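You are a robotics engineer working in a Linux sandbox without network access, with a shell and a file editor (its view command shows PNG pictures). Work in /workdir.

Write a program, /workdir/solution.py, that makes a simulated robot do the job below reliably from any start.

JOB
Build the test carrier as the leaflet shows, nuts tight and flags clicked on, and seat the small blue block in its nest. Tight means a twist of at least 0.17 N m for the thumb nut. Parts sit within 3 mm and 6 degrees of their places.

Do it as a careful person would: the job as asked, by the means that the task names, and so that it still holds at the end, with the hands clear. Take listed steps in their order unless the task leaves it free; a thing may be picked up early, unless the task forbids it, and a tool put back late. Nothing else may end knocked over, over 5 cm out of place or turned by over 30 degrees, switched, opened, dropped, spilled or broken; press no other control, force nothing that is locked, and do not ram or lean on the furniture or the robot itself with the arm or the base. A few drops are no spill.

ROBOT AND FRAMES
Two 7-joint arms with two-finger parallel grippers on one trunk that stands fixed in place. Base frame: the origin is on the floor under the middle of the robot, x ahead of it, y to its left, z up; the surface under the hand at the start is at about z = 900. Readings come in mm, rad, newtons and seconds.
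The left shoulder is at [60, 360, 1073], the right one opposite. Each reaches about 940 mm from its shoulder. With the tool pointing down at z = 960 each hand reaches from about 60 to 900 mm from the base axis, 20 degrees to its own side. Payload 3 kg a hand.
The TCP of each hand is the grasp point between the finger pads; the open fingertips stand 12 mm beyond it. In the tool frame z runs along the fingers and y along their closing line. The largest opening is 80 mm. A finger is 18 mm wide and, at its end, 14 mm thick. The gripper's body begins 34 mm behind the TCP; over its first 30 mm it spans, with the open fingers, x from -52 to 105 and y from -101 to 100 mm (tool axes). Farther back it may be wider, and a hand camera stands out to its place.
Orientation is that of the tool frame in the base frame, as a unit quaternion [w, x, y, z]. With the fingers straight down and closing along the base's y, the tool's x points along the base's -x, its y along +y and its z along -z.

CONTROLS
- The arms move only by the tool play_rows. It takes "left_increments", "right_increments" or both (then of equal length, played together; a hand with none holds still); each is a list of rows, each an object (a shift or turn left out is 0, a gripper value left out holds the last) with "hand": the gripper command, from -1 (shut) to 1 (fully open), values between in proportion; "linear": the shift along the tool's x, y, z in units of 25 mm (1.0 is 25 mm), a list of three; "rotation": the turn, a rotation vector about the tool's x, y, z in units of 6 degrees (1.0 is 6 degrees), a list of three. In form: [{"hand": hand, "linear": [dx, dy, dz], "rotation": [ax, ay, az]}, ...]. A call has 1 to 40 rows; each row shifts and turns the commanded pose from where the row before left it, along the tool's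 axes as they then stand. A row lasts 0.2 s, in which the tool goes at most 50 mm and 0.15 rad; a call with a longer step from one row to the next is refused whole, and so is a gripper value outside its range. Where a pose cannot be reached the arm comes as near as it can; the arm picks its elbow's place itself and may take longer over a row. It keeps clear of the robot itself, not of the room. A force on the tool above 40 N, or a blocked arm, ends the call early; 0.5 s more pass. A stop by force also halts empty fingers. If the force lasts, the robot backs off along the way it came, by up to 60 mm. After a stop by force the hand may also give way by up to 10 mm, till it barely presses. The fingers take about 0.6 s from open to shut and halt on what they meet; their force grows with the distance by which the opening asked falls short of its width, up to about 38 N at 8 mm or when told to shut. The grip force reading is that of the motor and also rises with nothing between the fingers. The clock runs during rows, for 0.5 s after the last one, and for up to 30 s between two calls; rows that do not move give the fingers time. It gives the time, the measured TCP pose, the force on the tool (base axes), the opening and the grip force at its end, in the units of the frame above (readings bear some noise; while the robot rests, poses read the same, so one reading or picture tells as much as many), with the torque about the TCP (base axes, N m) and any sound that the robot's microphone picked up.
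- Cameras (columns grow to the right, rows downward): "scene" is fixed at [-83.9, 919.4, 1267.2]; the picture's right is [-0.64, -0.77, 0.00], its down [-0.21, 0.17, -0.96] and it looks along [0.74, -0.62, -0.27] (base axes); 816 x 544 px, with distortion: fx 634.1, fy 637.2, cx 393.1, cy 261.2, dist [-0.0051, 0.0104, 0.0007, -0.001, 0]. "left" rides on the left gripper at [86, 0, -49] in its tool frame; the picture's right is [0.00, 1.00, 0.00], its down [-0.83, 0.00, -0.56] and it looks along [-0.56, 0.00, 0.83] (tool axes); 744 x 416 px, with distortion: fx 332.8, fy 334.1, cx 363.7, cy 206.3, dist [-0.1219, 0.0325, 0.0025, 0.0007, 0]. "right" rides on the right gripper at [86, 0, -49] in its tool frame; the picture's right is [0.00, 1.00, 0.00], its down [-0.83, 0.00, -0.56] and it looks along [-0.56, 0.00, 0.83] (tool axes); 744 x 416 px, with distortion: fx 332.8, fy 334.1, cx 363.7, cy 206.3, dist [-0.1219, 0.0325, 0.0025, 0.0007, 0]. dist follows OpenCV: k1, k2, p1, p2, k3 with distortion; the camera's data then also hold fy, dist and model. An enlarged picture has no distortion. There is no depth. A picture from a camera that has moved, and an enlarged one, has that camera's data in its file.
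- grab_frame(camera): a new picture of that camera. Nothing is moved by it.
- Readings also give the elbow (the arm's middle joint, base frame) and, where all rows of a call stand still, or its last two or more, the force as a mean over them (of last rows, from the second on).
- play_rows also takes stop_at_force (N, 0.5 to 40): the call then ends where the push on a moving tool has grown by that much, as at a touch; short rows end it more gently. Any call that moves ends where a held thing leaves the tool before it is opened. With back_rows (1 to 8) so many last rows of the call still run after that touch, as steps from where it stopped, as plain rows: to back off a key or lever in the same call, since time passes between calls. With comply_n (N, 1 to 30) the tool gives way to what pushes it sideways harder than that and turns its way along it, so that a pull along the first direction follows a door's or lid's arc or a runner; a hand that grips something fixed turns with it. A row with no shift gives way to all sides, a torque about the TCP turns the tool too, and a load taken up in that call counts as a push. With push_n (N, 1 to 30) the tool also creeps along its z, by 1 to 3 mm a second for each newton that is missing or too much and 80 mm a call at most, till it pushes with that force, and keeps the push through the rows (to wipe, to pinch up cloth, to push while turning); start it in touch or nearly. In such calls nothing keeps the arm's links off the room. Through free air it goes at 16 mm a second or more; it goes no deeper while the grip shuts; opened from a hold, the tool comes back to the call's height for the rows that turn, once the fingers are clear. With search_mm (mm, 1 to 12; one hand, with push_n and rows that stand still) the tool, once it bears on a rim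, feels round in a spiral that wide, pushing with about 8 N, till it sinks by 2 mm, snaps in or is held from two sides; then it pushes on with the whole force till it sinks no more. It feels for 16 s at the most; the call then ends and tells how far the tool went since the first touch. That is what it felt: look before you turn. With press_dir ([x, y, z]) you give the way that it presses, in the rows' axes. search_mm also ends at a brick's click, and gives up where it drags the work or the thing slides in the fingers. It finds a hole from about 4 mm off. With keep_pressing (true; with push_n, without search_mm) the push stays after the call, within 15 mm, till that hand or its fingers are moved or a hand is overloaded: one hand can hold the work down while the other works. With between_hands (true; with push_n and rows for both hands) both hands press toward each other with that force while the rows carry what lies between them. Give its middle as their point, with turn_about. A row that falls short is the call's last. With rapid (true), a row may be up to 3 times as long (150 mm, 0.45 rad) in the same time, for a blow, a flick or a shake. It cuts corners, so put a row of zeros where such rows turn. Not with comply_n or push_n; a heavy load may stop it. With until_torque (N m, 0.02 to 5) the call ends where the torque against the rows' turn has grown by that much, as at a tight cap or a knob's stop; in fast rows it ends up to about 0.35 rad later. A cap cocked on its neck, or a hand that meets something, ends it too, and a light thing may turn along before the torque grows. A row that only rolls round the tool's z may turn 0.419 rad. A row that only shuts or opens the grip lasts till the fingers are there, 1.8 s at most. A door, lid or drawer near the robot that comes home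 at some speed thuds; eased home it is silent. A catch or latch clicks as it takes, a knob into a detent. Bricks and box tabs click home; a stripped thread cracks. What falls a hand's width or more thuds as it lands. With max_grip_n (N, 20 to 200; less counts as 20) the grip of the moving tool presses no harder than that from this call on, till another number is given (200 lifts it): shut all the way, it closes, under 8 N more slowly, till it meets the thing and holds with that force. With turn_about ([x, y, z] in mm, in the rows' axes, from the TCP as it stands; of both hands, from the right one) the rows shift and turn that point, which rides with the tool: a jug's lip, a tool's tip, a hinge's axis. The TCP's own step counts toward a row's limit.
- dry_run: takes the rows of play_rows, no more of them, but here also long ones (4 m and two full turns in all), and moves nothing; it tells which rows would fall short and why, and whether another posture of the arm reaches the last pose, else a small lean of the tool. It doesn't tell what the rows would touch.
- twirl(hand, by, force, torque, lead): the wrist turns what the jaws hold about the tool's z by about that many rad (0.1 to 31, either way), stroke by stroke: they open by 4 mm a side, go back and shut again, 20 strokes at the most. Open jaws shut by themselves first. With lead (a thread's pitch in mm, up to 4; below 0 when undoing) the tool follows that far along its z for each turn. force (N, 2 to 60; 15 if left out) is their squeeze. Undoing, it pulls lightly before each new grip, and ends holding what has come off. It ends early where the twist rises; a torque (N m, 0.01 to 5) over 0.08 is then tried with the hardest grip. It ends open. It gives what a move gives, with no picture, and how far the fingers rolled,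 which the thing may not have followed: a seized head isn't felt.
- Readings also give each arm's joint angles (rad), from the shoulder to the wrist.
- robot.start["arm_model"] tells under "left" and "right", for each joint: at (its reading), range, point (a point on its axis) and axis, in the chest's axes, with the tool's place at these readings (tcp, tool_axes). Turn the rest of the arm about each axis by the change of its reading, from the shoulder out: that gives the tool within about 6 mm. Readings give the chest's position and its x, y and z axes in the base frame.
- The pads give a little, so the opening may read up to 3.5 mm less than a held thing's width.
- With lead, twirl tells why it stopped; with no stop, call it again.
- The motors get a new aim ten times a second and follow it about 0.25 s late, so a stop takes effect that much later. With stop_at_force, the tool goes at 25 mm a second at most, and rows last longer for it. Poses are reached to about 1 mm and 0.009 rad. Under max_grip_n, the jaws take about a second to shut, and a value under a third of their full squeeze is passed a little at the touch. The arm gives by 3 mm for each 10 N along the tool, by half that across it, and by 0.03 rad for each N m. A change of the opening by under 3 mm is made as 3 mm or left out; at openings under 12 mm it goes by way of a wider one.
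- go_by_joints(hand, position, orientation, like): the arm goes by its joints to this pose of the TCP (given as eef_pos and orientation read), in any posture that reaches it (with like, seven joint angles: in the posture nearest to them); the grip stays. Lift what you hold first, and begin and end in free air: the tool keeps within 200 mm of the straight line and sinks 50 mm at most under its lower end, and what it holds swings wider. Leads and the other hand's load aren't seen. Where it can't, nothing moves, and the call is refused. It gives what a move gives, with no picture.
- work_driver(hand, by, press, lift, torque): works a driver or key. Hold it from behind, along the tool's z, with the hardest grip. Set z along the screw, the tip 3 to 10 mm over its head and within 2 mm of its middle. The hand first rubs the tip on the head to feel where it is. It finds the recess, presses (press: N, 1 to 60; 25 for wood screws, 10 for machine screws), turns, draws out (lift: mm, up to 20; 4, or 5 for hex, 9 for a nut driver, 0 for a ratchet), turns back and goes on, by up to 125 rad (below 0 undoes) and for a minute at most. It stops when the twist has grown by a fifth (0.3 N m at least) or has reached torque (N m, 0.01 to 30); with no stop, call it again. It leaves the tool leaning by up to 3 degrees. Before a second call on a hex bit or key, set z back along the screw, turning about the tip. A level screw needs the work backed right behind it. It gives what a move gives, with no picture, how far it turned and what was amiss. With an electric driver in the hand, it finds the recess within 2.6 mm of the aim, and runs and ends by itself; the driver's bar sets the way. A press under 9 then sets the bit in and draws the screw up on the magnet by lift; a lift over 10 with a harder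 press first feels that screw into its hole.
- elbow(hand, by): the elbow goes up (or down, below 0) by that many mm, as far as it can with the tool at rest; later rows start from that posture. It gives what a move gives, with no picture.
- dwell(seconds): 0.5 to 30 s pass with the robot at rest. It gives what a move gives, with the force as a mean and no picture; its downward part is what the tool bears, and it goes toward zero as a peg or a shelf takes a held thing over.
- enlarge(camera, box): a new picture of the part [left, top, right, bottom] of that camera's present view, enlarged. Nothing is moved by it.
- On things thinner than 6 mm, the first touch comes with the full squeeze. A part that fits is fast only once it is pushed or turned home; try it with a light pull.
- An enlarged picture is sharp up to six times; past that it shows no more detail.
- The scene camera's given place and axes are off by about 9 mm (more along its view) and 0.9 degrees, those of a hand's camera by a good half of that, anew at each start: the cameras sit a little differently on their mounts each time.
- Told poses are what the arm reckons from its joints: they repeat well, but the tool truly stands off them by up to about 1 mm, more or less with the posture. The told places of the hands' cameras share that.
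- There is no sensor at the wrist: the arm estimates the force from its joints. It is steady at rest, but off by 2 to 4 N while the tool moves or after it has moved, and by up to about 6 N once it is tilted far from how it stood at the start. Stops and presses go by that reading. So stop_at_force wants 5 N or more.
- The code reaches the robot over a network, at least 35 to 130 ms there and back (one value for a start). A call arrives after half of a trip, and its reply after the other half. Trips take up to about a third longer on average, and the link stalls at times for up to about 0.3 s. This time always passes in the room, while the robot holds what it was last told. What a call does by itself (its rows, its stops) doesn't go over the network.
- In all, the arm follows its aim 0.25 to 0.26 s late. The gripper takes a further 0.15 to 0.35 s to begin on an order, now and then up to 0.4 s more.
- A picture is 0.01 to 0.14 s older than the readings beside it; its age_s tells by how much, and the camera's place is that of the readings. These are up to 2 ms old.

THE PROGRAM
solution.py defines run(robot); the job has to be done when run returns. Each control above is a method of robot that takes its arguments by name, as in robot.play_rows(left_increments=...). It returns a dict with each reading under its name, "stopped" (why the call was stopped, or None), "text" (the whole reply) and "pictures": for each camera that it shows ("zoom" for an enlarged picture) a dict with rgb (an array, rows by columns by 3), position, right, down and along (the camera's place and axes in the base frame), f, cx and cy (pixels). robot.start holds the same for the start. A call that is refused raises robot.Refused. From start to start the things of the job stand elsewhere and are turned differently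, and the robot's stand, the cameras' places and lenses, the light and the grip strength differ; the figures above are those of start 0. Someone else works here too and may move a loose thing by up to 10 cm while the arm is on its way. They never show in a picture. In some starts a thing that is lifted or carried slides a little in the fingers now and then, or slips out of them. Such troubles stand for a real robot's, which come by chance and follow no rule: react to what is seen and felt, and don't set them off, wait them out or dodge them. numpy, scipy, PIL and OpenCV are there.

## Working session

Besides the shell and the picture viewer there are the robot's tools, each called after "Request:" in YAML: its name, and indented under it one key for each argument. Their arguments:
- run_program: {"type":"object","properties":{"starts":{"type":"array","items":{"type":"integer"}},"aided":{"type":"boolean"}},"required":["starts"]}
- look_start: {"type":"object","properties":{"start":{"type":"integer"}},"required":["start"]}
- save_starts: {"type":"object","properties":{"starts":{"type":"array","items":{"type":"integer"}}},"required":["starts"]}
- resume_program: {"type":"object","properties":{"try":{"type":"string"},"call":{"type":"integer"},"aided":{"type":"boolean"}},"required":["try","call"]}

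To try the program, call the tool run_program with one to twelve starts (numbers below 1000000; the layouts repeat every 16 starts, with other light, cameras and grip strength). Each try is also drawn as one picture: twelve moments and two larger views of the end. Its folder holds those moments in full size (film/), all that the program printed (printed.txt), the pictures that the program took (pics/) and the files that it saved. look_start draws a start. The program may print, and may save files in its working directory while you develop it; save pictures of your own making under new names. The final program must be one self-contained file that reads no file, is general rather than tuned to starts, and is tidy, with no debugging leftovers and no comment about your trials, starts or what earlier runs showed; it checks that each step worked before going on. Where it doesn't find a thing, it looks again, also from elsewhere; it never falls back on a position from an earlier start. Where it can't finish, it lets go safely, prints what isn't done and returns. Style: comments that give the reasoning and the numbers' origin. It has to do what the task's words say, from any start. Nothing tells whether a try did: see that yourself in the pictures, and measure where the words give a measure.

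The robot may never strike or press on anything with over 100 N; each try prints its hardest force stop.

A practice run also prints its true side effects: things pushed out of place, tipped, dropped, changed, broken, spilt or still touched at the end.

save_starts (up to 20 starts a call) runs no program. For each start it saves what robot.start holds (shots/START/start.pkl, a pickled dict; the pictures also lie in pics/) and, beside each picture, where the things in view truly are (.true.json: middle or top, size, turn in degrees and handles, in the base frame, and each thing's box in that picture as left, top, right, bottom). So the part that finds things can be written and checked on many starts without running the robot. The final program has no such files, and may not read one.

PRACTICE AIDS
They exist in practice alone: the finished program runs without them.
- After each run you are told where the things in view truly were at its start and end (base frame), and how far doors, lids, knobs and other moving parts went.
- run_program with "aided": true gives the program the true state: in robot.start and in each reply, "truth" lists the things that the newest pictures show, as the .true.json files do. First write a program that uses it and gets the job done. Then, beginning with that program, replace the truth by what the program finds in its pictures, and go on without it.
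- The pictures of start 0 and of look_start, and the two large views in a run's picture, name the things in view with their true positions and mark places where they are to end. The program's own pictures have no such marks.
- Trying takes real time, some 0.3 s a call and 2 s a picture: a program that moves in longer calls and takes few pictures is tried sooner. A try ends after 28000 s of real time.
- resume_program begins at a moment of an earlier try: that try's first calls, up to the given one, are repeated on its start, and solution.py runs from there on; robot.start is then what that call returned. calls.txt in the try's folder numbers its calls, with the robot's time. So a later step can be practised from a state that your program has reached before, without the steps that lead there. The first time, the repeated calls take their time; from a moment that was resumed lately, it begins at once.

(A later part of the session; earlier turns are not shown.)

```bash
cd /workdir; cat src/30_vision*
```

```text
# -------------------------------------------------------------------------------------- seeing

CAMERA_SLANT = 34   # a hand's camera looks this far off the fingers' direction
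# A thing matches with 0.8 to 1 if its pose is right and it shows well, with about 0.5 if it is
# there but a little different, and with up to 0.3 if it is not there at all.
SURE_MATCH, GOOD_MATCH, PRESENT = 0.78, 0.62, 0.42


def nominal_mount():
    """A hand camera's pose in the tool frame as the robot's description gives it."""
    mount = shift(86, 0, -49)
    mount[:3, :3] = unit(np.array([[0, 1, 0], [-0.83, 0, -0.56], [-0.56, 0, 0.83]])).T
    return mount


class View:
    """An undistorted picture from a hand camera, with the tool's pose when it was taken."""

    def __init__(self, picture, tool, camera, opening):
        self.tool, self.camera = tool, camera
        self.fingers = Thing(fingers(round(opening, 1)), tool)
        self.lens = np.array([[picture['f'], 0, picture['cx']], [0, picture['f'], picture['cy']], [0, 0, 1]])
        self.image = cv2.GaussianBlur(picture['rgb'].astype(np.float32), (0, 0), 0.8) + 12   # never black

    @property
    def pose(self):
        return self.tool @ self.camera.local

    def project(self, points):
        """Pixels and depths of points of the base frame."""
        local = apply(inverse(self.pose), points) @ self.lens.T
        return local[:, :2] / np.maximum(local[:, 2:], 1e-3), local[:, 2]

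    def rays(self, pixels):
        return np.c_[pixels, np.ones(len(pixels))] @ np.linalg.inv(self.lens).T @ self.pose[:3, :3].T

    def hidden(self, points, things, grow):
        hidden = np.zeros(len(points), bool)
        for thing in things:
            back = inverse(thing.pose)
            hidden |= thing.shape.hides(apply(back, points), apply(back, self.pose[:3, 3]), grow)
        return hidden

    def visible_edges(self, thing, others):
        """Places, directions and kinds of those edge points of a thing that this picture shows."""
        edges = carried(thing.pose, thing.shape.seen_from(apply(inverse(thing.pose), self.pose[:3, 3])))
        points, along = edges[:, :3], edges[:, 3:6]
        pixels, depth = self.project(points)
        shown = (depth > 20) & (pixels > 4).all(1) & (pixels < np.array(self.image.shape[1::-1]) - 5).all(1)
        shown &= np.linalg.norm(np.cross(unit(points - self.pose[:3, 3]), along), axis=1) > 0.15   # not end-on
        lifted = points + 2 * unit(self.pose[:3, 3] - points)   # clear of what the thing stands on
        shown &= ~self.hidden(lifted, [t for t in (self.fingers, *others) if t is not thing], 0.7)
        return points[shown], along[shown], edges[shown, 6]

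    def sample(self, pixels):
        pixels = pixels.astype(np.float32)
        return cv2.remap(self.image, pixels[..., 0], pixels[..., 1], cv2.INTER_LINEAR,
                         borderMode=cv2.BORDER_REPLICATE)

    def trace(self, points, along, kinds, reach):
        """Looks across each expected edge point, up to reach mm either way, for the real edge.
        Gives the normal of the plane through the eye and that edge, the size of a pixel there,
        and whether there is an edge at all."""
        pixels, depth = self.project(points)
        ahead = unit(self.project(points + 0.1 * along)[0] - pixels)
        across = np.c_[ahead[:, 1], -ahead[:, 0]]
        size = depth / self.lens[0, 0]
        span = max(2.5, reach / np.median(size))
        offsets = np.arange(-int(span) - 4, int(span) + 4.1, 0.5)
        spots = pixels[:, None] + across[:, None] * offsets[:, None]
        profile = np.mean([self.sample(spots + k * ahead[:, None]) for k in range(-2, 3)], 0)
        profile /= profile.mean((1, 2), keepdims=True)   # contrast counts, not the light's strength
        step = np.linalg.norm(np.gradient(profile, 0.5, axis=1), axis=2) / np.sqrt(3)
        width = max(1.5, 0.8 / np.median(size))
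        ridge = gaussian_filter1d(profile.mean(2), width, axis=1, order=2) * 2 * width
        response = np.where((kinds == DARK_LINE)[:, None], ridge, step)
        peaks = (response == maximum_filter(response, (1, 3))) & (np.abs(offsets) <= span)
        # The root lets a faint edge where it is expected win over a bold one farther off.
        best = (np.sqrt(np.maximum(response, 0)) * np.exp(-(offsets / span) ** 2) * peaks).argmax(1)
        best, rows = np.clip(best, 1, len(offsets) - 2), np.arange(len(points))
        before, peak, after = (response[rows, best + k] for k in (-1, 0, 1))
        found = offsets[best] + 0.25 * (before - after) / np.minimum(before - 2 * peak + after, -1e-9)
        is_edge = peaks[rows, best] & (peak > 0.012)   # about three times the pictures' grain
        return unit(np.cross(self.rays(pixels + found[:, None] * across), along)), size, is_edge


def fit(sightings, freedom, reaches, others=()):
    """Moves things and cameras till the things' edges lie on those in the pictures.

    sightings: pairs of a view and a thing in it. freedom: for each thing or camera that may move,
    how far it may be off along and about its own x, y and z. reaches: how far edges are looked
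    for, in one round after another. Gives the share of the edge points that match in the end."""
    loose = list(freedom)
    spread = np.concatenate([np.r_[freedom[t][:3], np.radians(freedom[t][3:])] for t in loose]) + 1e-6
    moved = np.zeros(len(spread))
    for reach in (*reaches, reaches[-1]):
        misses, slopes, sizes, expected = [], [], [], 0
        for view, thing in sightings:
            points, along, kinds = view.visible_edges(thing, others)
            if len(points) < 6:
                continue
            expected += len(points)
            normals, size, is_edge = view.trace(points, along, kinds, reach)
            points, normals = points[is_edge], normals[is_edge]
            slope = np.zeros((len(points), len(loose), 6))
            for mover, pose, sign in [(t, t.pose, 1) for t in thing.carriers()] + [(view.camera, view.pose, -1)]:
                if mover in freedom:
                    own = normals @ pose[:3, :3]
                    slope[:, loose.index(mover)] = sign * np.c_[own, np.cross(apply(inverse(pose), points), own)]
            misses.append(((points - view.pose[:3, 3]) * normals).sum(1))
            slopes.append(slope.reshape(len(points), len(spread)))
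            sizes.append(size[is_edge])
        if expected < 12:
            return 0.0
        miss, slope = np.concatenate(misses), np.vstack(slopes)
        noise = np.hypot(0.15, 0.35 * np.concatenate(sizes))   # the shape's own error and the picture's
        step = np.zeros(len(spread))
        for tolerance in (reach, reach / 2, reach / 4, reach / 8):
            weight = 1 / (1 + ((miss + slope @ step) / np.maximum(1.5 * noise, tolerance)) ** 2) ** 2
            weight /= 4 * noise ** 2   # neighbouring points err alike: about four count as one
            step = -np.linalg.solve((slope.T * weight) @ slope + np.diag(spread ** -2),
                                    (slope.T * weight) @ miss + moved / spread ** 2)
        moved += step
        for mover, change in zip(loose, step.reshape(-1, 6)):
            mover.local = mover.local @ twist(change)
    return np.sum(np.abs(miss + slope @ step) < 2.5 * noise) / expected


def is_in_view(thing, views, others):
    """Whether the views would show enough of a thing to tell if it is there."""
    return sum(len(view.visible_edges(thing, others)[0]) for view in views) >= 20


def settle(thing, views, others, reach=4.0, rings=2):
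    """Slides a thing that rests on something level into the place where the views show it. From
    over 2 mm off a fit may catch on the wrong edges, so it starts anew from rings round about."""
    def attempt(start):
        frame = Thing(None, shift(*start[:3, 3]))
        thing.put(start, frame)
        freedom = {frame: (reach, reach, 0.5, 0, 0, 4)}   # the camera's height is a little uncertain too
        match = fit([(view, thing) for view in views], freedom, (reach, reach * 0.6, reach * 0.35), others)
        return match, raised(thing.pose, start[2, 3] - thing.pose[2, 3])

    first = thing.pose
    match, pose = attempt(first)
    for ring in range(1, rings + 1):
        if match < SURE_MATCH:
            steps = [turn('z', angle)[:2, 0] * 3.5 * ring for angle in range(0, 360, 60 // ring)]
            best = max((attempt(shift(*step) @ first) for step in steps), key=lambda result: result[0])
            match, pose = best if best[0] >= SURE_MATCH else (match, pose)
    thing.put(pose)
    return match


def lean(thing, views, others, level_match):
    """Tilts a thing, if the views clearly show that it leans on something. Gives the match."""
    level, middle = thing.pose, shift(*thing.middle())
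    results = [(level_match + 0.1, level_match, level)]
    for tilt in [np.eye(4)] + [turn(axis, 15 * s) for axis in 'xy' for s in SIDES]:
        frame = Thing(None, middle)
        thing.put(middle @ tilt @ inverse(middle) @ level, frame)
        match = fit([(view, thing) for view in views], {frame: (3, 3, 3, 10, 10, 4)}, (4, 2.5, 1.5, 1), others)
        if thing.pose[:3, 2] @ level[:3, 2] < np.cos(np.radians(4)) and thing.can_rest(others):
            results.append((match, match, thing.pose))
    _, match, pose = max(results, key=lambda result: result[0])
    if not thing.shape.period and abs(pose[2, 2]) < 0.99:   # a round thing keeps its y level
        pose = pose @ turn('z', heading(-pose[2]))
    thing.put(pose)
    return match


def find_fingers(views):
    """Corrects a camera's place on its mount by where it sees the hand's own fingers."""
    view = views[0]
    brightest = cv2.GaussianBlur(np.max([v.image.mean(2) for v in views], 0), (0, 0), 1.5)
    edges = view.fingers.shape.edges
    mount = view.camera.local
    inward = 1.2 * unit(np.cross(edges[:, :3] - mount[:3, 3], edges[:, 3:6]))
    errors = np.stack(np.meshgrid(*[np.arange(-15, 15.1, 1.25)] * 3), -1).reshape(-1, 1, 3)   # 3 sigma of the mount
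    shades = []
    for side in SIDES:
        local = (apply(inverse(mount), edges[:, :3] + side * inward) - errors) @ view.lens.T
        pixels = (local[..., :2] / local[..., 2:]).astype(np.float32)
        shades.append(np.log(cv2.remap(brightest, pixels[..., 0], pixels[..., 1], cv2.INTER_LINEAR,
                                       borderMode=cv2.BORDER_REPLICATE)))
    view.camera.local = mount @ shift(*errors[np.clip(shades[1] - shades[0], -0.5, 0.5).mean(1).argmax(), 0])
    return fit([(v, v.fingers) for v in views], {view.camera: (3, 3, 3, 0.3, 0.3, 0.3)}, (2, 1, 0.6))


class Overhead:
    """Several views laid over one another as seen from straight above. For a chosen height, what
    lies at that height falls on the same spot in all of them, and everything else is smeared."""
    CELL = 2   # mm

    def __init__(self, views, x, y, others):
        self.views, self.others, self.layers = views, others, {}
        self.corner = np.array([x[0], y[0]])
        self.size = int((x[1] - x[0]) / self.CELL), int((y[1] - y[0]) / self.CELL)
        self.cells = np.stack(np.meshgrid(*map(np.arange, self.size)), -1) * self.CELL + self.corner
        self.sources = [self.source(view) for view in views]

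    def source(self, view):
        """The picture's logarithm, balanced to the pale counter, and where it shows the counter."""
        height, width = view.image.shape[:2]
        pixels = np.stack(np.meshgrid(np.arange(2, width, 4), np.arange(2, height, 4)), -1)
        rays, eye = view.rays(pixels.reshape(-1, 2)), view.pose[:3, 3]
        floor = eye + rays * (COUNTER + 10 - eye[2]) / np.minimum(rays[:, 2:], -1e-3)
        free = ~view.hidden(floor, [view.fingers], 3) & ~view.hidden(floor, self.others, 1)
        free = cv2.resize(free.reshape(pixels.shape[:2]).astype(np.float32), (width, height))
        image = np.log(view.image)
        flat = image[::4, ::4].reshape(-1, 3)
        return image - np.median(flat[flat.sum(1) > np.median(flat.sum(1))], 0), free

    def layer(self, z):
        """At height z: the edges (their doubled direction as a complex number, so that light on
        dark counts like dark on light), the mean colour, and how many views show each cell."""
        if z not in self.layers:
            edges, colour, count = 0, 0, 0
            fine = (self.size[0] * self.CELL, self.size[1] * self.CELL)
            first = self.corner - (self.CELL - 1) / 2
            for view, (image, free) in zip(self.views, self.sources):
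                plane = view.lens @ (inverse(view.pose) @ shift(*first, z))[:3, [0, 1, 3]]
                flags = cv2.INTER_LINEAR | cv2.WARP_INVERSE_MAP
                flat = cv2.warpPerspective(image, plane, fine, flags=flags, borderMode=cv2.BORDER_REPLICATE)
                shown = self.coarse(cv2.warpPerspective(free, plane, fine, flags=flags)) > 0.99
                dx, dy = (cv2.Sobel(flat, -1, *order, scale=1 / 8) for order in ((1, 0), (0, 1)))
                xx, yy, xy = (self.coarse(product).mean(2) for product in (dx * dx, dy * dy, dx * dy))
                # A step of 1.5 % per mm counts half: less is grain or a soft shadow.
                edges = edges + shown * (yy - xx - 2j * xy) / (xx + yy + 0.015 ** 2)
                colour = colour + shown[..., None] * self.coarse(flat)
                count = count + shown
            self.layers[z] = edges / np.maximum(count, 1), colour / np.maximum(count, 1)[..., None], count
        return self.layers[z]

    def coarse(self, image):
        return cv2.resize(image, self.size, interpolation=cv2.INTER_AREA)

    def gather(self, image, points, weights):
        """For each cell, the weighted sum of the image at these offsets from it."""
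        reach = int(np.abs(points).max() / self.CELL) + 2
        kernel = np.zeros((2 * reach + 1,) * 2, np.float32)
        column, row = (points / self.CELL + reach).T
        for up, right in itertools.product((0, 1), repeat=2):
            share = np.abs(1 - up - row % 1) * np.abs(1 - right - column % 1)
            np.add.at(kernel, (row.astype(int) + up, column.astype(int) + right), weights * share)
        return cv2.filter2D(image.astype(np.float32), -1, kernel, borderType=cv2.BORDER_CONSTANT)

    def edge_score(self, shape, stance):
        """How well the shape's edges, as seen from above, match at each cell: up to 1."""
        edges = carried(stance, shape.seen_from(apply(inverse(stance), (0.1, 0.1, 1e5))))
        edges = edges[np.abs(edges[:, 5]) < 0.6]   # steep ones show as points
        points, doubled = edges[:, :3], np.exp(2j * np.radians(heading(edges[:, 3:5].T)))
        heights, score = self.CELL * np.round(points[:, 2] / self.CELL), 0
        for z in np.unique(heights):
            field, here = self.layer(z)[0], heights == z
            score = score + self.gather(field.real, points[here, :2], doubled[here].real)
            score = score + self.gather(field.imag, points[here, :2], doubled[here].imag)
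        return score / len(points)

    def paint_score(self, shape, stance):
        """How much more of the shape's colour there is in its place than round about: up to 1."""
        points = apply(stance, shape.points)
        red, green, blue = np.moveaxis(self.layer(self.CELL * np.round(points[:, 2].mean() / self.CELL))[1], -1, 0)
        paint = np.clip(PAINTS[shape.paint](red - green, green - blue, (red + green + blue) / 3), 0, 1)
        inner = points[:, :2] * 0.7
        outer = points[:, :2] + unit(points[:, :2]) * (8 + shape.height / 2)
        outer = outer[shape.solids[0].distance(apply(inverse(stance), np.c_[outer, points[:, 2]])) > 6]
        return self.gather(paint, inner, 1 / len(inner)) - self.gather(paint, outer, 1 / len(outer))

    def candidates(self, shape, stance, yaws=None):
        """Poses of a shape that stands like stance, the likeliest first, each with its score."""
        if yaws is None:   # steps that move the shape's far points by less than two cells
            period = shape.period or (360 if abs(stance[2, 2]) < 0.99 else 1)
            yaws = np.arange(0, period, min(15, 200 / shape.radius))
        best, best_yaw = np.full(self.size[::-1], -9.0), np.zeros(self.size[::-1])
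        for yaw in yaws:
            turned = turn('z', yaw) @ stance
            score = self.edge_score(shape, turned)
            if shape.paint:
                score = (score + self.paint_score(shape, turned)) / 2
            best_yaw[score > best] = yaw
            best = np.maximum(best, score)
        rows, columns = np.nonzero((best == maximum_filter(best, 9)) & (best > 0.25))
        order = np.argsort(-best[rows, columns])
        for cell in zip(rows[order], columns[order]):
            yield shift(*self.cells[cell]) @ turn('z', best_yaw[cell]) @ stance, best[cell]

    def bare_counter(self, things):
        """Places on the bare counter, 20 mm apart, and points all along its bounds: its edge, the drip
        trays and all else that is not plain and pale. Among these things there is only counter."""
        edges, colour, count = self.layer(COUNTER)
        bare = np.uint8((np.abs(colour).max(2) < 0.3) & (np.abs(edges) < 0.35) & (count > 0))
        places = np.int32([(thing.pose[:2, 3] - self.corner) / self.CELL for thing in things])
        cv2.fillConvexPoly(bare, cv2.convexHull(places), 1)
        inner = binary_erosion(bare)
        return self.cells[::10, ::10][inner[::10, ::10]], self.cells[bare > inner]

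    def find(self, shape, count, known, stances=None, may_lean=False, yaws=None, least=1.15):
        """Up to count things of this shape besides the known ones. Each is judged by its score
        and the share of its edges that match; real parts get 1.3 to 1.8 in all."""
        def is_possible(guess):
            return guess[0].can_rest(known) if may_lean else not any(map(guess[0].overlaps, known))

        def ranked(entries):
            return sorted(entries, key=lambda entry: -entry[0] - entry[1])

        found, things = [], []
        for stance in stances or [shift(z=COUNTER)]:
            guesses = ((Thing(shape, pose), score) for pose, score in self.candidates(shape, stance, yaws))
            for thing, score in itertools.islice(filter(is_possible, guesses), count + 2):
                found.append((score, settle(thing, self.views, known, max(4.0, shape.radius / 30), 0), thing))
        if may_lean:
            found = [(score, lean(thing, self.views, known, match), thing) for score, match, thing in ranked(found)[:6]]
        for score, match, thing in ranked(found):
            if score + match >= least and not any(map(thing.overlaps, things + known)):
                things.append(thing)
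        return things[:count]


# How surely a colour is a part's, from the logarithms of red over green, green over blue and the
# brightness, all against the counter's. The limits lie midway between the parts' colours.
PAINTS = {
    'orange': lambda rg, gb, light: np.minimum((rg - 0.25) / 0.15, (gb - 0.2) / 0.2),
    'brass': lambda rg, gb, light: np.minimum((0.4 - rg) / 0.1, (gb - 0.2) / 0.25),
    'blue': lambda rg, gb, light: (-rg - 0.35) / 0.25,
    'black': lambda rg, gb, light: np.minimum((-light - 0.4) / 0.4, (0.45 - np.hypot(rg, gb)) / 0.2),
}
```

```bash
cd /workdir; cat src/40_arm* src/50_plan*
```

```text
# ---------------------------------------------------------------------------------------- arms

DOWN = turn('y', 180)   # the tool with its fingers straight down and its camera towards -x
FULL_FRAME = [0, 0, 744, 416]

# What stands out from the fingers, in the tool frame, measured in pictures of the hand.
HAND = [box((-19, 19), (-102, 102), (-64, -34)), box((-24, 24), (-102, 102), (-100, -64)),   # body
        box((-53, -24), (-17, 17), (-85, -47)),     # plug
        box((73, 111), (-16, 16), (-86, -48)),      # camera
        box((24, 80), (-10, 10), (-100, -68)),      # its stalk
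        box((-24, 24), (-100, 92), (-165, -100)),   # lead and guide handle
        cylinder(45, (-260, -100))]                 # last link
# The links' lengths follow from the arm model's joint points.
UPPER_ARM, FOREARM, WRIST_ASIDE, WRIST_BEHIND = 326.6, 392.8, 88.0, 207.0
LINK_RADIUS, BULGE = 55.0, 75.0   # the forearm bulges to its left at the wrist
LONGEST_STRETCH = UPPER_ARM + FOREARM - 4   # just short of the straight arm
SCANT = -2.0    # the least room that will do: it leaves the hand 2 mm
PLENTY = 22.0   # more room than this makes no difference


class Cloud:
    """Points all over some things, to measure room against. For work around one place, low
    points far from it are left out: no part of the arm comes down there."""

    def __init__(self, things, place=None):
        points = np.vstack([np.zeros((0, 3))] + [thing.points() for thing in things])
        if place is not None:
            points = points[4 * (points[:, 2] - COUNTER) > np.hypot(*(points[:, :2] - place[:2, 3]).T) - 125]
        self.points = points[np.argsort(points[:, 2])].T.astype(np.float32, order='C')

    def above(self, z):
        return self.points[:, np.searchsorted(self.points[2], np.float32(z - PLENTY)):]

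    def gap(self, solids, pose):
        """How near the solids of something at this pose come to a point or to the counter."""
        lowest, back = min(solid.lowest(pose) for solid in solids), inverse(pose).astype(np.float32)
        least = min(PLENTY, lowest - COUNTER)
        points = back[:3, :3] @ self.above(lowest) + back[:3, 3:]
        bounds = np.array([solid.bounds for solid in solids], np.float32) + np.float32([[[-PLENTY]], [[PLENTY]]])
        points = points[:, ((points > bounds[:, 0].min(0)) & (points < bounds[:, 1].max(0))).all(0)]
        for solid, (low, high) in zip(solids, bounds):
            near = points[:, ((points > low) & (points < high)).all(0)]
            if near.size:
                least = min(least, solid.distance(near.T).min())
        return least

    def link_gap(self, start, end):
        """The same for a link of the arm between two points."""
        points = self.above(min(start[2], end[2]) - LINK_RADIUS) - np.float32(start)[:, None]
        link = np.float32(end - start)
        aside = points - link[:, None] * np.clip(link @ points / (link @ link), 0, 1)
        return np.sqrt((aside * aside).sum(0).min(initial=1e6)) - LINK_RADIUS


class Arm(Thing):
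    """One arm with its gripper and camera. As a thing it is the tool frame, which carries parts."""

    def __init__(self, robot, side, readings):
        self.robot, self.side, self.readings, self.on = robot, side, readings, None
        self.camera = Thing(None, nominal_mount())
        self.aim = self.pose   # rows start from the pose last asked for, not from the one reached
        self.way_back, self.has_heard_snap = [], False
        model = robot.start['arm_model'][side]
        self.shoulder = np.add(readings['chest position'], model['point'][0])
        self.outward = np.sign(self.shoulder[1])
        self.waiting = shift(340, 520 * self.outward, 1250) @ DOWN   # out of the other arm's way
        # The last joint turns with the tool's yaw against the arm's own heading.
        limits = np.degrees(model['range'][6]) * np.sign(model['axis'][6][2])
        self.middle_roll, self.most_roll = limits.mean(), np.ptp(limits) / 2 - 14

    @property
    def local(self):
        w, *xyz = self.readings[self.side + '_orientation']
        pose = shift(*self.readings[self.side + '_eef_pos'])
        pose[:3, :3] = Rotation.from_quat([*xyz, w]).as_matrix()
        return pose

    @property
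    def opening(self):
        return self.readings[self.side + '_width']

    @property
    def is_squeezing(self):
        return self.readings[self.side + '_finger_force'] > 3   # open fingers read 0.1 N

    # Poses are blended as place, roll, tilt and lean, so that the last joint stays in its range.

    def numbers(self, pose):
        axes = pose @ DOWN
        roll = wrap(heading(axes[:, 0]) - heading(pose[:3, 3] - self.shoulder) - self.middle_roll)
        return np.array([*pose[:3, 3], roll, np.degrees(np.arcsin(-axes[2, 0])), heading(axes[2, 2:0:-1])])

    def pose_of(self, numbers):
        yaw = numbers[3] + heading(numbers[:3] - self.shoulder) + self.middle_roll
        return shift(*numbers[:3]) @ turn('z', yaw) @ turn('y', numbers[4]) @ turn('x', numbers[5]) @ DOWN

    def between(self, start, end, step, angle):
        """The poses after start up to end, at most a step and an angle apart."""
        first = self.numbers(start)
        way = self.numbers(end) - first
        # The hand swings with the arm, and fastest where it passes nearest to the shoulder.
        headings = heading((first[:3] + np.linspace(0, 1, 17)[:, None] * way[:3] - self.shoulder).T)
        swing = np.abs(16 * wrap(np.diff(headings)) + way[3]).max()
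        count = int(max(np.linalg.norm(way[:3]) / step, np.hypot(swing + abs(way[5]), way[4]) / angle)) + 1
        return [self.pose_of(first + way * k / count) for k in range(1, count + 1)]

    def joints(self, tool):
        """Where the last joint and the wrist are for this tool pose."""
        axis = tool[:3, 2]
        last = tool[:3, 3] - WRIST_BEHIND * axis
        back = self.shoulder - last
        return last, last + WRIST_ASIDE * unit(back - (back @ axis) * axis)

    def stretch(self, tool):
        return np.linalg.norm(self.joints(tool)[1] - self.shoulder)

    def elbow(self, wrist):
        """Where the elbow is for this place of the wrist: as high as it can be."""
        stretch, ahead = np.linalg.norm(wrist - self.shoulder), unit(wrist - self.shoulder)
        along = (stretch ** 2 + UPPER_ARM ** 2 - FOREARM ** 2) / (2 * stretch)
        aside = np.sqrt(max(0.0, UPPER_ARM ** 2 - along ** 2))
        return self.shoulder + along * ahead + aside * unit((0, 0, 1) - ahead[2] * ahead)

    def reserve(self, tool):
        """How far within the arm's reach a pose is; below 0 it is out of reach. More than 340 mm
        over the middle, the hand would meet the other arm where that one waits. The wrist bends
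        one way only: to point the hand higher than the forearm, it would have to flip over."""
        stretch, wrist = self.stretch(tool), self.joints(tool)[1]
        forearm = unit(wrist - self.elbow(wrist))
        under = unit(forearm[2] * forearm - (0, 0, 1)) * np.sign(forearm[:2] @ (wrist - self.shoulder)[:2])
        return min(LONGEST_STRETCH - stretch, stretch - 290, tool[1, 3] * self.outward + 340,
                   self.most_roll - abs(self.numbers(tool)[3]), 2 * (np.degrees(tool[:3, 2] @ under) - 4))

    def links(self, tool):
        """The ends of the wrist's and the forearm's links for this tool pose."""
        last, wrist = self.joints(tool)
        elbow = self.elbow(wrist)
        bulge = wrist + BULGE * unit(np.cross(wrist - self.shoulder, tool[:3, 2]))
        return (last, wrist), (wrist, elbow), (bulge, (wrist + elbow) / 2)

    def gaps(self, tool, opening, cloud):
        """The room of the hand, the fingers and the links, beyond what the errors of seeing and
        moving need. The fingers' place is known best and they have to work close to things, so
        their millimetres count threefold."""
        yield cloud.gap(HAND, tool) - 4
        yield 3 * (cloud.gap(fingers(round(opening)).solids, tool) - 1)
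        yield min(cloud.link_gap(*ends) for ends in self.links(tool)) - 6

    def room(self, tools, opening, cloud, hopeless=SCANT):
        """The least reserve or gap at any of these poses. Once it is less than hopeless, no more is measured."""
        least = PLENTY
        for room in itertools.chain(map(self.reserve, tools), *(self.gaps(tool, opening, cloud) for tool in tools)):
            least = min(least, room)
            if least < hopeless:
                break
        return least

    def call(self, control, **arguments):
        try:
            reply = getattr(self.robot, control)(**arguments)
        except self.robot.Refused as refusal:
            raise Trouble(f'the robot has refused a call ({refusal})') from refusal
        self.readings.update(reply)
        self.has_heard_snap |= 'snap' in reply['text']
        if reply['stopped'] or control == 'twirl':
            self.aim = self.pose
        if 'left the tool' in (reply['stopped'] or ''):
            raise Slip(f'a part has slipped out of the {self.side} hand')
        return reply

    def play(self, rows, **options):
        """Plays rows, in as many calls as they need, and gives the last reply."""
        for first in range(0, len(rows), 40):
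            reply = self.call('play_rows', **{self.side + '_increments': rows[first:first + 40]}, **options)
            if reply['stopped']:
                break
        return reply

    def rows_through(self, poses):
        steps = [inverse(before) @ after for before, after in itertools.pairwise([self.aim] + poses)]
        return [{'linear': list(step[:3, 3] / 25),
                 'rotation': list(Rotation.from_matrix(step[:3, :3]).as_rotvec(degrees=True) / 6)} for step in steps]

    def follow(self, poses, opening=None, stop_at=None):
        """Goes through the poses, one to a row. With stop_at it ends at a push of so many
        newtons; without, it has to get there."""
        rows = self.rows_through(poses)
        if opening is not None:
            rows[0]['hand'] = opening / 40 - 1
        # The arm lags: two still rows let it come to rest.
        reply = self.play(rows, stop_at_force=stop_at) if stop_at else self.play(rows + [{}, {}])
        if stop_at and reply['stopped']:   # the robot's aim is then the point of the way that the tool has reached
            nearest = min(poses, key=lambda pose: np.linalg.norm((pose - self.pose)[:3, 3]))
            self.aim = raised(nearest, self.pose[2, 3] - nearest[2, 3])
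            return reply
        miss = np.linalg.norm((self.pose - poses[-1])[:3, 3])
        if reply['stopped'] or miss > 8:
            self.aim = self.pose
            raise Trouble(f"the {self.side} hand stopped {miss:.0f} mm short ({reply['stopped']})")
        self.aim = poses[-1]
        return reply

    def move(self, *goals, speed=200, **how):
        """Goes straight from goal to goal, at speed mm/s."""
        poses = [self.aim]
        for goal in goals:
            poses += self.between(poses[-1], goal, speed / 5, 7)
        return self.follow(poses[1:], **how)

    def glide(self, *goals, **how):
        """A move from free air. It counts from where the tool is, which takes out the arm's error."""
        self.aim = self.pose
        return self.move(*goals, **how)

    def wipe(self, goal, push):
        """Goes to the goal at 15 mm/s, pressing down with so many newtons on what is under the hand."""
        rows = self.rows_through(self.between(self.aim, goal, 3, 7))
        self.play(rows, push_n=push, press_dir=list(-self.aim[2, :3]))
        self.aim = self.pose

    def roll(self, angle, lead=0.0):
        """Turns the tool about its z, and follows a thread of this pitch."""
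        count = int(abs(angle) / 23) + 1   # a row may roll by 24 degrees
        return self.follow([self.aim @ turn('z', angle * k / count) @ shift(z=lead * angle / 360 * k / count)
                            for k in range(1, count + 1)])

    @property
    def is_twisted(self):
        """On long ways the first and third joints can turn against each other, till they near their limits."""
        return np.abs(self.readings[self.side + '_joint angles'][0:3:2]).max() > 1.6

    def untwist(self):
        """Takes on the posture that the arm had at the start, with the tool where it is."""
        position, orientation = (self.readings[self.side + key] for key in ('_eef_pos', '_orientation'))
        self.call('go_by_joints', hand=self.side, position=position, orientation=orientation,
                  like=self.robot.start[self.side + '_joint angles'])
        self.aim = self.pose

    def grip(self, opening):
        return self.play([{'hand': opening / 40 - 1}])

    def look(self):
        """A picture from the hand's camera. An enlarged one comes without distortion."""
        picture = self.call('enlarge', camera=self.side, box=FULL_FRAME)['pictures']['zoom']
        return View(picture, self.pose, self.camera, self.opening)


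# ------------------------------------------------------------------------------------ planning

CARRY = COUNTER + 100      # a carried part's underside: over the bar's cups and the carrier's nuts
OVER_ALL = COUNTER + 340   # a hand this high clears the leaflet and the bottles
GRASP_PLAY, RELEASE_PLAY = 15, 9   # the fingers open this much wider than the part
AMPLE = 7.0                # room that leaves nothing to wish for
RELAY = 40.0               # the cost of setting a part down to grasp it anew
FLAT_VIEW = -12            # with the tool tilted lower, a part and its seat are seen ever flatter
# How far the tool can tilt close to the counter, till the camera or the plug would touch it.
TILT_RANGES = (-32, 55), (-24, 50), (-16, 45)
TILTS = 0, 12, -12, 24, -24, 36, 45, 55   # those that are tried first


class Grip(NamedTuple):
    """How a part is held: the pads close on its width at height over its underside, with the
    line that lies depth beyond the TCP, at one of the offsets along the part's x. At a pinch
    they may grip spare mm higher, and askew by skew degrees, which turns the part as they close."""
    width: float
    height: float
    depth: float
    spare: float
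    offsets: tuple = (0,)
    skew: float = 8


# Parts are held as deep as the fingertips may go when the part is home, so that they can slide a
# little without falling. The puck is held by its nest, off the middle so that the fingers miss its pins.
GRIPS = {
    BRACKET: Grip(28, 2.5, 5.5, 4.5, (0, 22, -22, 44, -44), 12),
    SPACER: Grip(18, 10.5, 6, 5),
    PUCK: Grip(54.6, 17.5, 5.5, 4, (17, -17)),
    WASHER: Grip(18, 1.5, 5, 4),
    NUT: Grip(25, 20.5, 5.5, 4),
    FLAG: Grip(15, 18.5, 5, 6),
    BLOCK: Grip(45, 39.5, 5, 4, (0, 13, -13), 28),
}


class Seat(NamedTuple):
    """Where a part goes: a pose on its base. It meets its stud, pin or nest at mouth mm over that
    pose, and may be let go at any of the heights in slides, to slide the rest of the way."""
    shape: Shape
    base: Thing
    local: np.ndarray
    mouth: float
< truncated lines 293-354 >
..., rise)) for yaw, tool in tools.items()}
    return cheapest([(costs[yaw] + 0.4 * (slide - seat.slides[0]), (yaw, slide))
                     for yaw in tools for slide in seat.slides], tightness)


def is_alike_all_round(part):
    return not part.shape.period and abs(part.pose[2, 2]) > 0.9


class Grasp:
    """A way to take a part. Its bends say how it departs from the plain grasp from straight above:
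    offset along the part, skew, tilt about the closing line, lean across it, a shallower hold,
    a wider opening, and a step aside on the way up, as from under the leaflet. A part that lies
    close along something can be taken by its ends, at a yaw of 90 or 270, and laid in the open."""
    COSTS = np.array([0.25, 0.8, 0.35, 1.2, 1.5, 0.3, 0.3])   # for each mm or degree of a bend
    STRIDES = np.array([8, 6, 8, 5, 2, 4, 25])                # telling changes of the bends

    def __init__(self, arm, part, yaw, bends):
        self.is_by_ends, length = part.is_lying() and yaw % 180 > 0, part.shape.height
        self.grip = grip = Grip(length, length / 2, 5, 0) if self.is_by_ends else GRIPS[part.shape]
        most = np.array([max(4, *grip.offsets), grip.skew, 60, 14, grip.spare, 80 - GRASP_PLAY - grip.width, 60])
        least = np.array([*-most[:4], 0, -8, -most[6]])
        self.arm, self.part, self.yaw, self.bends = arm, part, yaw, np.clip(bends, least, most)
        offset, skew, tilt, lean, shallow, wider, self.aside = self.bends
        self.opening = grip.width + GRASP_PLAY + wider
        line = part.pose @ turn('z', yaw - 90 * self.is_by_ends) @ shift(offset, 0, grip.height + shallow)
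        line = line @ turn('y', heading(line[2, 2::-2]))   # from above, also if the part lies on its side
        self.pinch = apply(inverse(part.pose), line[:3, 3])
        tool = line @ turn('z', skew + 90 * self.is_by_ends) @ turn('x', lean) @ turn('y', tilt)
        tool = tool @ DOWN @ shift(z=-grip.depth)
        # A thin part that lies on the counter itself is taken with the very tips.
        tips = min(pad.lowest(tool) for pad in fingers(round(self.opening)).solids)
        self.tool = raised(tool, np.clip(COUNTER + 1.2 - tips, 0, max(0.0, FINGERTIP - grip.depth - shallow)))
        self.needs_tips = part.points()[:, 2].max() < COUNTER + 7
        # The way up: first straight, till the fingertips are clear of the part's place.
        step = self.aside * unit(self.tool[:2, 1])
        rise = max(60, CARRY - min(solid.lowest(part.pose) for solid in part.shape.solids))
        stops = [(0, 0), (0, 16)] + [(0.5, 26), (1, 36)] * bool(self.aside)
        self.lifts = [shift(*(share * step), z) for share, z in stops + [(1, 55), (1, rise)]]
        self.way = [lift @ self.tool for lift in self.lifts]
        self.price = np.abs(self.bends) @ self.COSTS + effort(arm, self.way[-1]) + 4 * RELAY * self.is_by_ends
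        if is_alike_all_round(part):   # then a skew is only another yaw
            self.price -= abs(skew) * self.COSTS[1]
        self.room, self.cost = -np.inf, np.inf

    def weigh(self, everything, others, hopeless=-15.0):
        """Works out the room and the cost among all things, and all others than the part."""
        self.room = self.arm.room(self.way, self.opening, everything, hopeless)
        if self.room >= hopeless:
            self.room = min(self.room, self.arm.room(self.way[:1], self.grip.width, others, hopeless))
            for lift in self.lifts[2:4] if self.aside else ():
                self.room = min(self.room, others.gap(self.part.shape.solids, lift @ self.part.pose) - 3)
        self.cost = self.price + squeeze(self.room)
        return self

    def improved(self, clouds, tries, chance):
        """The best grasp that so many small changes at random lead to."""
        best = self
        for _ in range(tries):
            change = chance.normal(size=7) * self.STRIDES * (chance.random(7) < 0.4) * chance.uniform(0.1, 1)
            bends = np.where(chance.random(7) < 0.1, 0, best.bends + change)   # some bends prove needless
            other, hopeless = Grasp(self.arm, self.part, self.yaw, bends), min(best.room, AMPLE) - 4
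            if other.price < best.cost and other.weigh(*clouds, hopeless).cost < best.cost and other.room >= hopeless:
                best = other
        return best


def clouds_for(part, things):
    return Cloud(things, part.pose), Cloud([thing for thing in things if thing is not part], part.pose)


def plan_grasp(arms, part, seat, things, failed=(), thorough=True):
    """The best grasp of a part (None if there is no room for any), and its cost. If it may be, it
    is one that takes the part straight to its seat, or else one that can set it down upright.
    Grasps like those that have failed are shunned."""
    grip, clouds, onward_costs = GRIPS[part.shape], clouds_for(part, things), {}
    at_seat = seat and Cloud([thing for thing in things if thing is not part], seat.pose)

    def onward(grasp):
        kind = grasp.arm, grasp.yaw * (not is_alike_all_round(part)), *grasp.bends[:5].round()
        if kind not in onward_costs:
            held = inverse(grasp.tool) @ part.pose
            relay = RELAY + 2 * abs(tilt_of(held) - np.clip(tilt_of(held), *TILT_RANGES[0]))
            direct = plan_placing(grasp.arm, held, seat, at_seat)[1] if seat and part.pose[2, 2] > 0.7 else np.inf
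            onward_costs[kind] = min(direct, relay)
        return onward_costs[kind]

    def handicap(grasp):   # changing arms takes time
        alike = [other.arm is grasp.arm and np.abs(other.tool - grasp.tool)[:3, :3].max() < 0.4 for other in failed]
        return 4 * (grasp.arm is not arms[0]) + 20 * sum(alike)

    def seeds(lean, wider):
        yaws = range(0, 360, 15 if is_alike_all_round(part) else part.shape.period or 180 - 90 * part.is_lying())
        return [Grasp(arm, part, yaw, (offset, 0, tilt, lean, shallow, wider, 0))
                for arm, yaw, offset, shallow in itertools.product(arms, yaws, grip.offsets, (0, grip.spare - 1))
                for tilt in TILTS]

    def tightness(grasp):
        return squeeze(grasp.room) if grasp.weigh(*clouds).room > SCANT else np.inf

    pool = seeds(0, 0)
    best, cost = cheapest([(grasp.price + handicap(grasp), grasp) for grasp in pool], tightness, onward)
    if thorough and not (best and best.room > AMPLE - 2):
        # Where it is tight, many grasps are bent a little, and the more promising ones further.
        if not best:
            pool += [grasp.weigh(*clouds) for lean in (-10, 10) for grasp in seeds(lean, -7)]
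        pool, chance = sorted(pool, key=lambda grasp: grasp.cost + handicap(grasp))[:60], np.random.default_rng(len(failed))
        for count, tries in ((24, 20), (10, 40), (5, 80), (3, 150)):
            pool.sort(key=lambda grasp: grasp.cost + handicap(grasp) + onward(grasp))
            pool = [grasp.improved(clouds, tries, chance) for grasp in pool[:count]]
        pool = [grasp for grasp in pool + [best] if grasp and grasp.room > SCANT]
        best, cost = cheapest([(grasp.cost + handicap(grasp), grasp) for grasp in pool], onward)
    return best, cost


def ways_to_stand(part):
    """The ways to set down a part that is in a hand: by how many degrees it falls short of
    standing upright, and the pose in the tool frame of the level spot under it and the fingers."""
    tilts = {np.clip(tilt_of(part.local), *limits) for limits in TILT_RANGES}
    for tool in [inverse(part.local)] + [turn('y', tilt) @ DOWN for tilt in tilts]:
        pose = tool @ part.local
        points = apply(pose, part.shape.points)
        foot = min(points[:, 2].min(), *(pad.lowest(tool) - 3 for pad in fingers(0).solids))
        if min(solid.lowest(tool) for solid in HAND) > foot + 2:
            spot = shift(*points[:, :2].mean(0), foot) @ turn('z', heading(pose[:, 0]))
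            yield np.degrees(np.arccos(min(1.0, pose[2, 2]))), inverse(tool) @ spot


def regrasp_cost(arms, shape, pose, seat, others):
    """What speaks against a place from which a part is to be grasped. A plain grasp costs up to 10."""
    there = Thing(shape, pose)
    cost = plan_grasp(arms, there, seat, others + [there], thorough=False)[1] - RELAY * (seat is None)
    return np.clip(cost - 10, 0, 10 * RELAY)


def plan_staging(arms, part, seat, others, places, bounds):
    """Where and how to set down a part that is in a hand, so that it can be grasped well from
    there: the tool's pose, and by how many degrees the part then falls short of standing upright."""
    arm, shape, cloud = part.on, part.shape, Cloud(others)
    obstacles, footprint = KDTree(np.vstack([cloud.points[:2].T, bounds])), shape.points[::len(shape.points) // 60]
    ways, options = list(ways_to_stand(part)), []
    for number, place in enumerate(places):
        spot = shift(*place, COUNTER) @ turn('z', 37 * number)   # each place is tried with another turn
        if (gap := obstacles.query(apply(spot, footprint)[:, :2])[0].min()) > 12:
            cost = 0.3 * max(0, 70 - gap) + 0.02 * apart(spot, part.pose)
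            options += [(cost + 2 * short, spot, short, held) for short, held in ways]

    def feasible():
        for cost, spot, short, held in sorted(options, key=lambda option: option[0]):
            placing, more = plan_placing(arm, held, Seat(shape, Thing(None, spot), np.eye(4), 0), cloud)
            if placing:
                yield cost + more, (spot, spot @ turn('z', placing[0]) @ inverse(held), short)

    best, _ = cheapest(itertools.islice(feasible(), 40), lambda way: regrasp_cost(arms, shape, way[0], seat, others))
    if not best:
        raise Trouble(f'there is no room to set the {shape.name} down')
    return best[1:]


def plan_drag(arms, part, seat, others):
    """How to draw a flat part into the open with the shut fingertips pressed on it: the arm, the
    tool's pose where it touches the part, and the shift. None if there is no way."""
    shape, cloud = part.shape, Cloud(others)
    flat = shift(*part.middle()[:2], COUNTER) @ turn('z', heading(part.pose[:, 0]))
    outline = Solid(flat, shape.solids[0].half + (0, 0, 500), shape.solids[0].is_round)   # as seen from above
    counter, obstacles = cv2.convexHull(cloud.points[:2].T), cloud.points.T[outline.distance(cloud.points.T) < 110]
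    presses = []
    for arm, offset, yaw, tilt in itertools.product(arms, GRIPS[shape].offsets, range(0, 360, 30), TILTS):
        tool = shift(*apply(part.pose, (offset, 0, shape.height))) @ turn('z', heading(flat[:, 0]) + yaw)
        tool = tool @ turn('y', tilt) @ DOWN @ shift(8 * np.sign(tilt), 0, -FINGERTIP)   # the tips' lowest edge
        if arm.room([raised(tool, z) for z in (0, 50, 100)], 2, cloud) > 0:
            presses.append((0.35 * abs(tilt) + 0.25 * abs(offset) + effort(arm, tool), (arm, tool)))

    def tightness(way, press):
        stops = [shift(*(share * way)) @ raised(press[1], z) for share, z in ((0.5, 0), (1, 0), (1, 100))]
        room = press[0].room(stops, 2, cloud)
        return squeeze(room) if room > 0 else np.inf

    def feasible():
        for distance, angle in itertools.product((40, 60, 80, 100), range(0, 360, 15)):
            way = distance * (flat @ turn('z', angle))[:3, 0]
            gaps = [outline.distance(obstacles - way * share).min(initial=15) for share in np.linspace(0, 1, 11)]
            # It may rub along what it touches now, but must not run into anything or leave the counter.
            is_free = np.all(gaps >= np.minimum(np.maximum.accumulate(gaps), 3) - 1) and gaps[-1] > -1.5
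            if is_free and cv2.pointPolygonTest(counter, (flat[:3, 3] + way)[:2], False) > 0:
                press, cost = cheapest(presses, functools.partial(tightness, way))
                if press:
                    yield cost + 0.2 * distance - gaps[-1], (*press, shift(*way))

    return cheapest(feasible(), lambda drag: regrasp_cost(arms, shape, drag[2] @ flat, seat, others))[0]


def routes(arm, start, goal):
    """Ways between two poses, the shortest first: straight, higher up, or by a place nearer the
    robot, where the hand does its turning."""
    first, last = arm.numbers(start), arm.numbers(goal)
    ways = [[goal]]
    for z in (max(first[2], last[2]), CARRY + 90, OVER_ALL):
        up, over = raised(start, z - first[2]), raised(goal, z - last[2])
        ways.append([up, over, goal])
        for x, y in itertools.product((600, 480, 360), (-150, 0, 150, 300)):
            turning = [arm.pose_of(np.r_[x, y * arm.outward, z, ends[3:]]) for ends in (first, last)]
            ways += [turning + [goal], turning + [over, goal], [up] + turning + [goal]]
    return sorted(ways, key=lambda way: sum(np.linalg.norm((b - a)[:3, 3]) for a, b in zip([start] + way, way)))


def plan_route(arm, goal, things):
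    """Poses that lead to the goal clear of everything, or None if there is no way. Out of a
    corner, the hand first goes back the way it came."""
    cloud = Cloud([thing for thing in things if thing.on is not arm])
    loads = [thing for thing in things if thing.on is arm]
    opening = arm.opening if loads else 80

    def gap(tool):
        return min(*arm.gaps(tool, opening, cloud), *(cloud.gap(load.shape.solids, tool @ load.local) for load in loads))

    # A route cannot have more reserve than its ends, nor a much wider gap near them.
    reserve = min(arm.reserve(arm.pose), arm.reserve(goal)) - 2
    ends = [(end[:3, 3], gap(end) - 2) for end in (arm.pose, goal)]

    def is_free(tool, wanted):
        allowed = [least + 0.05 * np.linalg.norm(tool[:3, 3] - place) for place, least in ends]
        return arm.reserve(tool) >= min(wanted, reserve) and gap(tool) >= min(wanted, *allowed)

    def is_clear(way, wanted):
        return all(is_free(tool, wanted) for a, b in itertools.pairwise(way) for tool in arm.between(a, b, 15, 8))

    for retreat, wanted in itertools.product(([arm.pose], [arm.pose] + arm.way_back), (12, 4)):
        if is_clear(retreat, wanted):
            for route in routes(arm, retreat[-1], goal):
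                if is_clear(retreat[-1:] + route, wanted):
                    return retreat[1:] + route
    return None


def plan_look(arm, point, height, slant, things, avoid=()):
    """A tool pose at this height from which the camera looks at the point, about so many degrees
    off the vertical and not from the side of any of the poses to avoid; None if there is none."""
    options = []
    for yaw, tilt in itertools.product(range(0, 360, 15), (20, 10, 0, -10, -20)):
        tool = shift(z=height) @ turn('z', yaw) @ turn('y', tilt) @ DOWN
        eye = tool @ arm.camera.local
        spot = eye[:3, 3] + eye[:3, 2] * (point[2] - eye[2, 3]) / eye[2, 2]
        tool = shift(*(point - spot)) @ tool
        if all(tool[:3, 1] @ other[:3, 1] < 0.5 for other in avoid):
            options.append((0.2 * abs(CAMERA_SLANT - tilt - slant) + effort(arm, tool), tool))
    cloud = Cloud(things)
    return cheapest(options, lambda tool: 0.0 if arm.room([tool], 80, cloud) > 12 else np.inf)[0]
```

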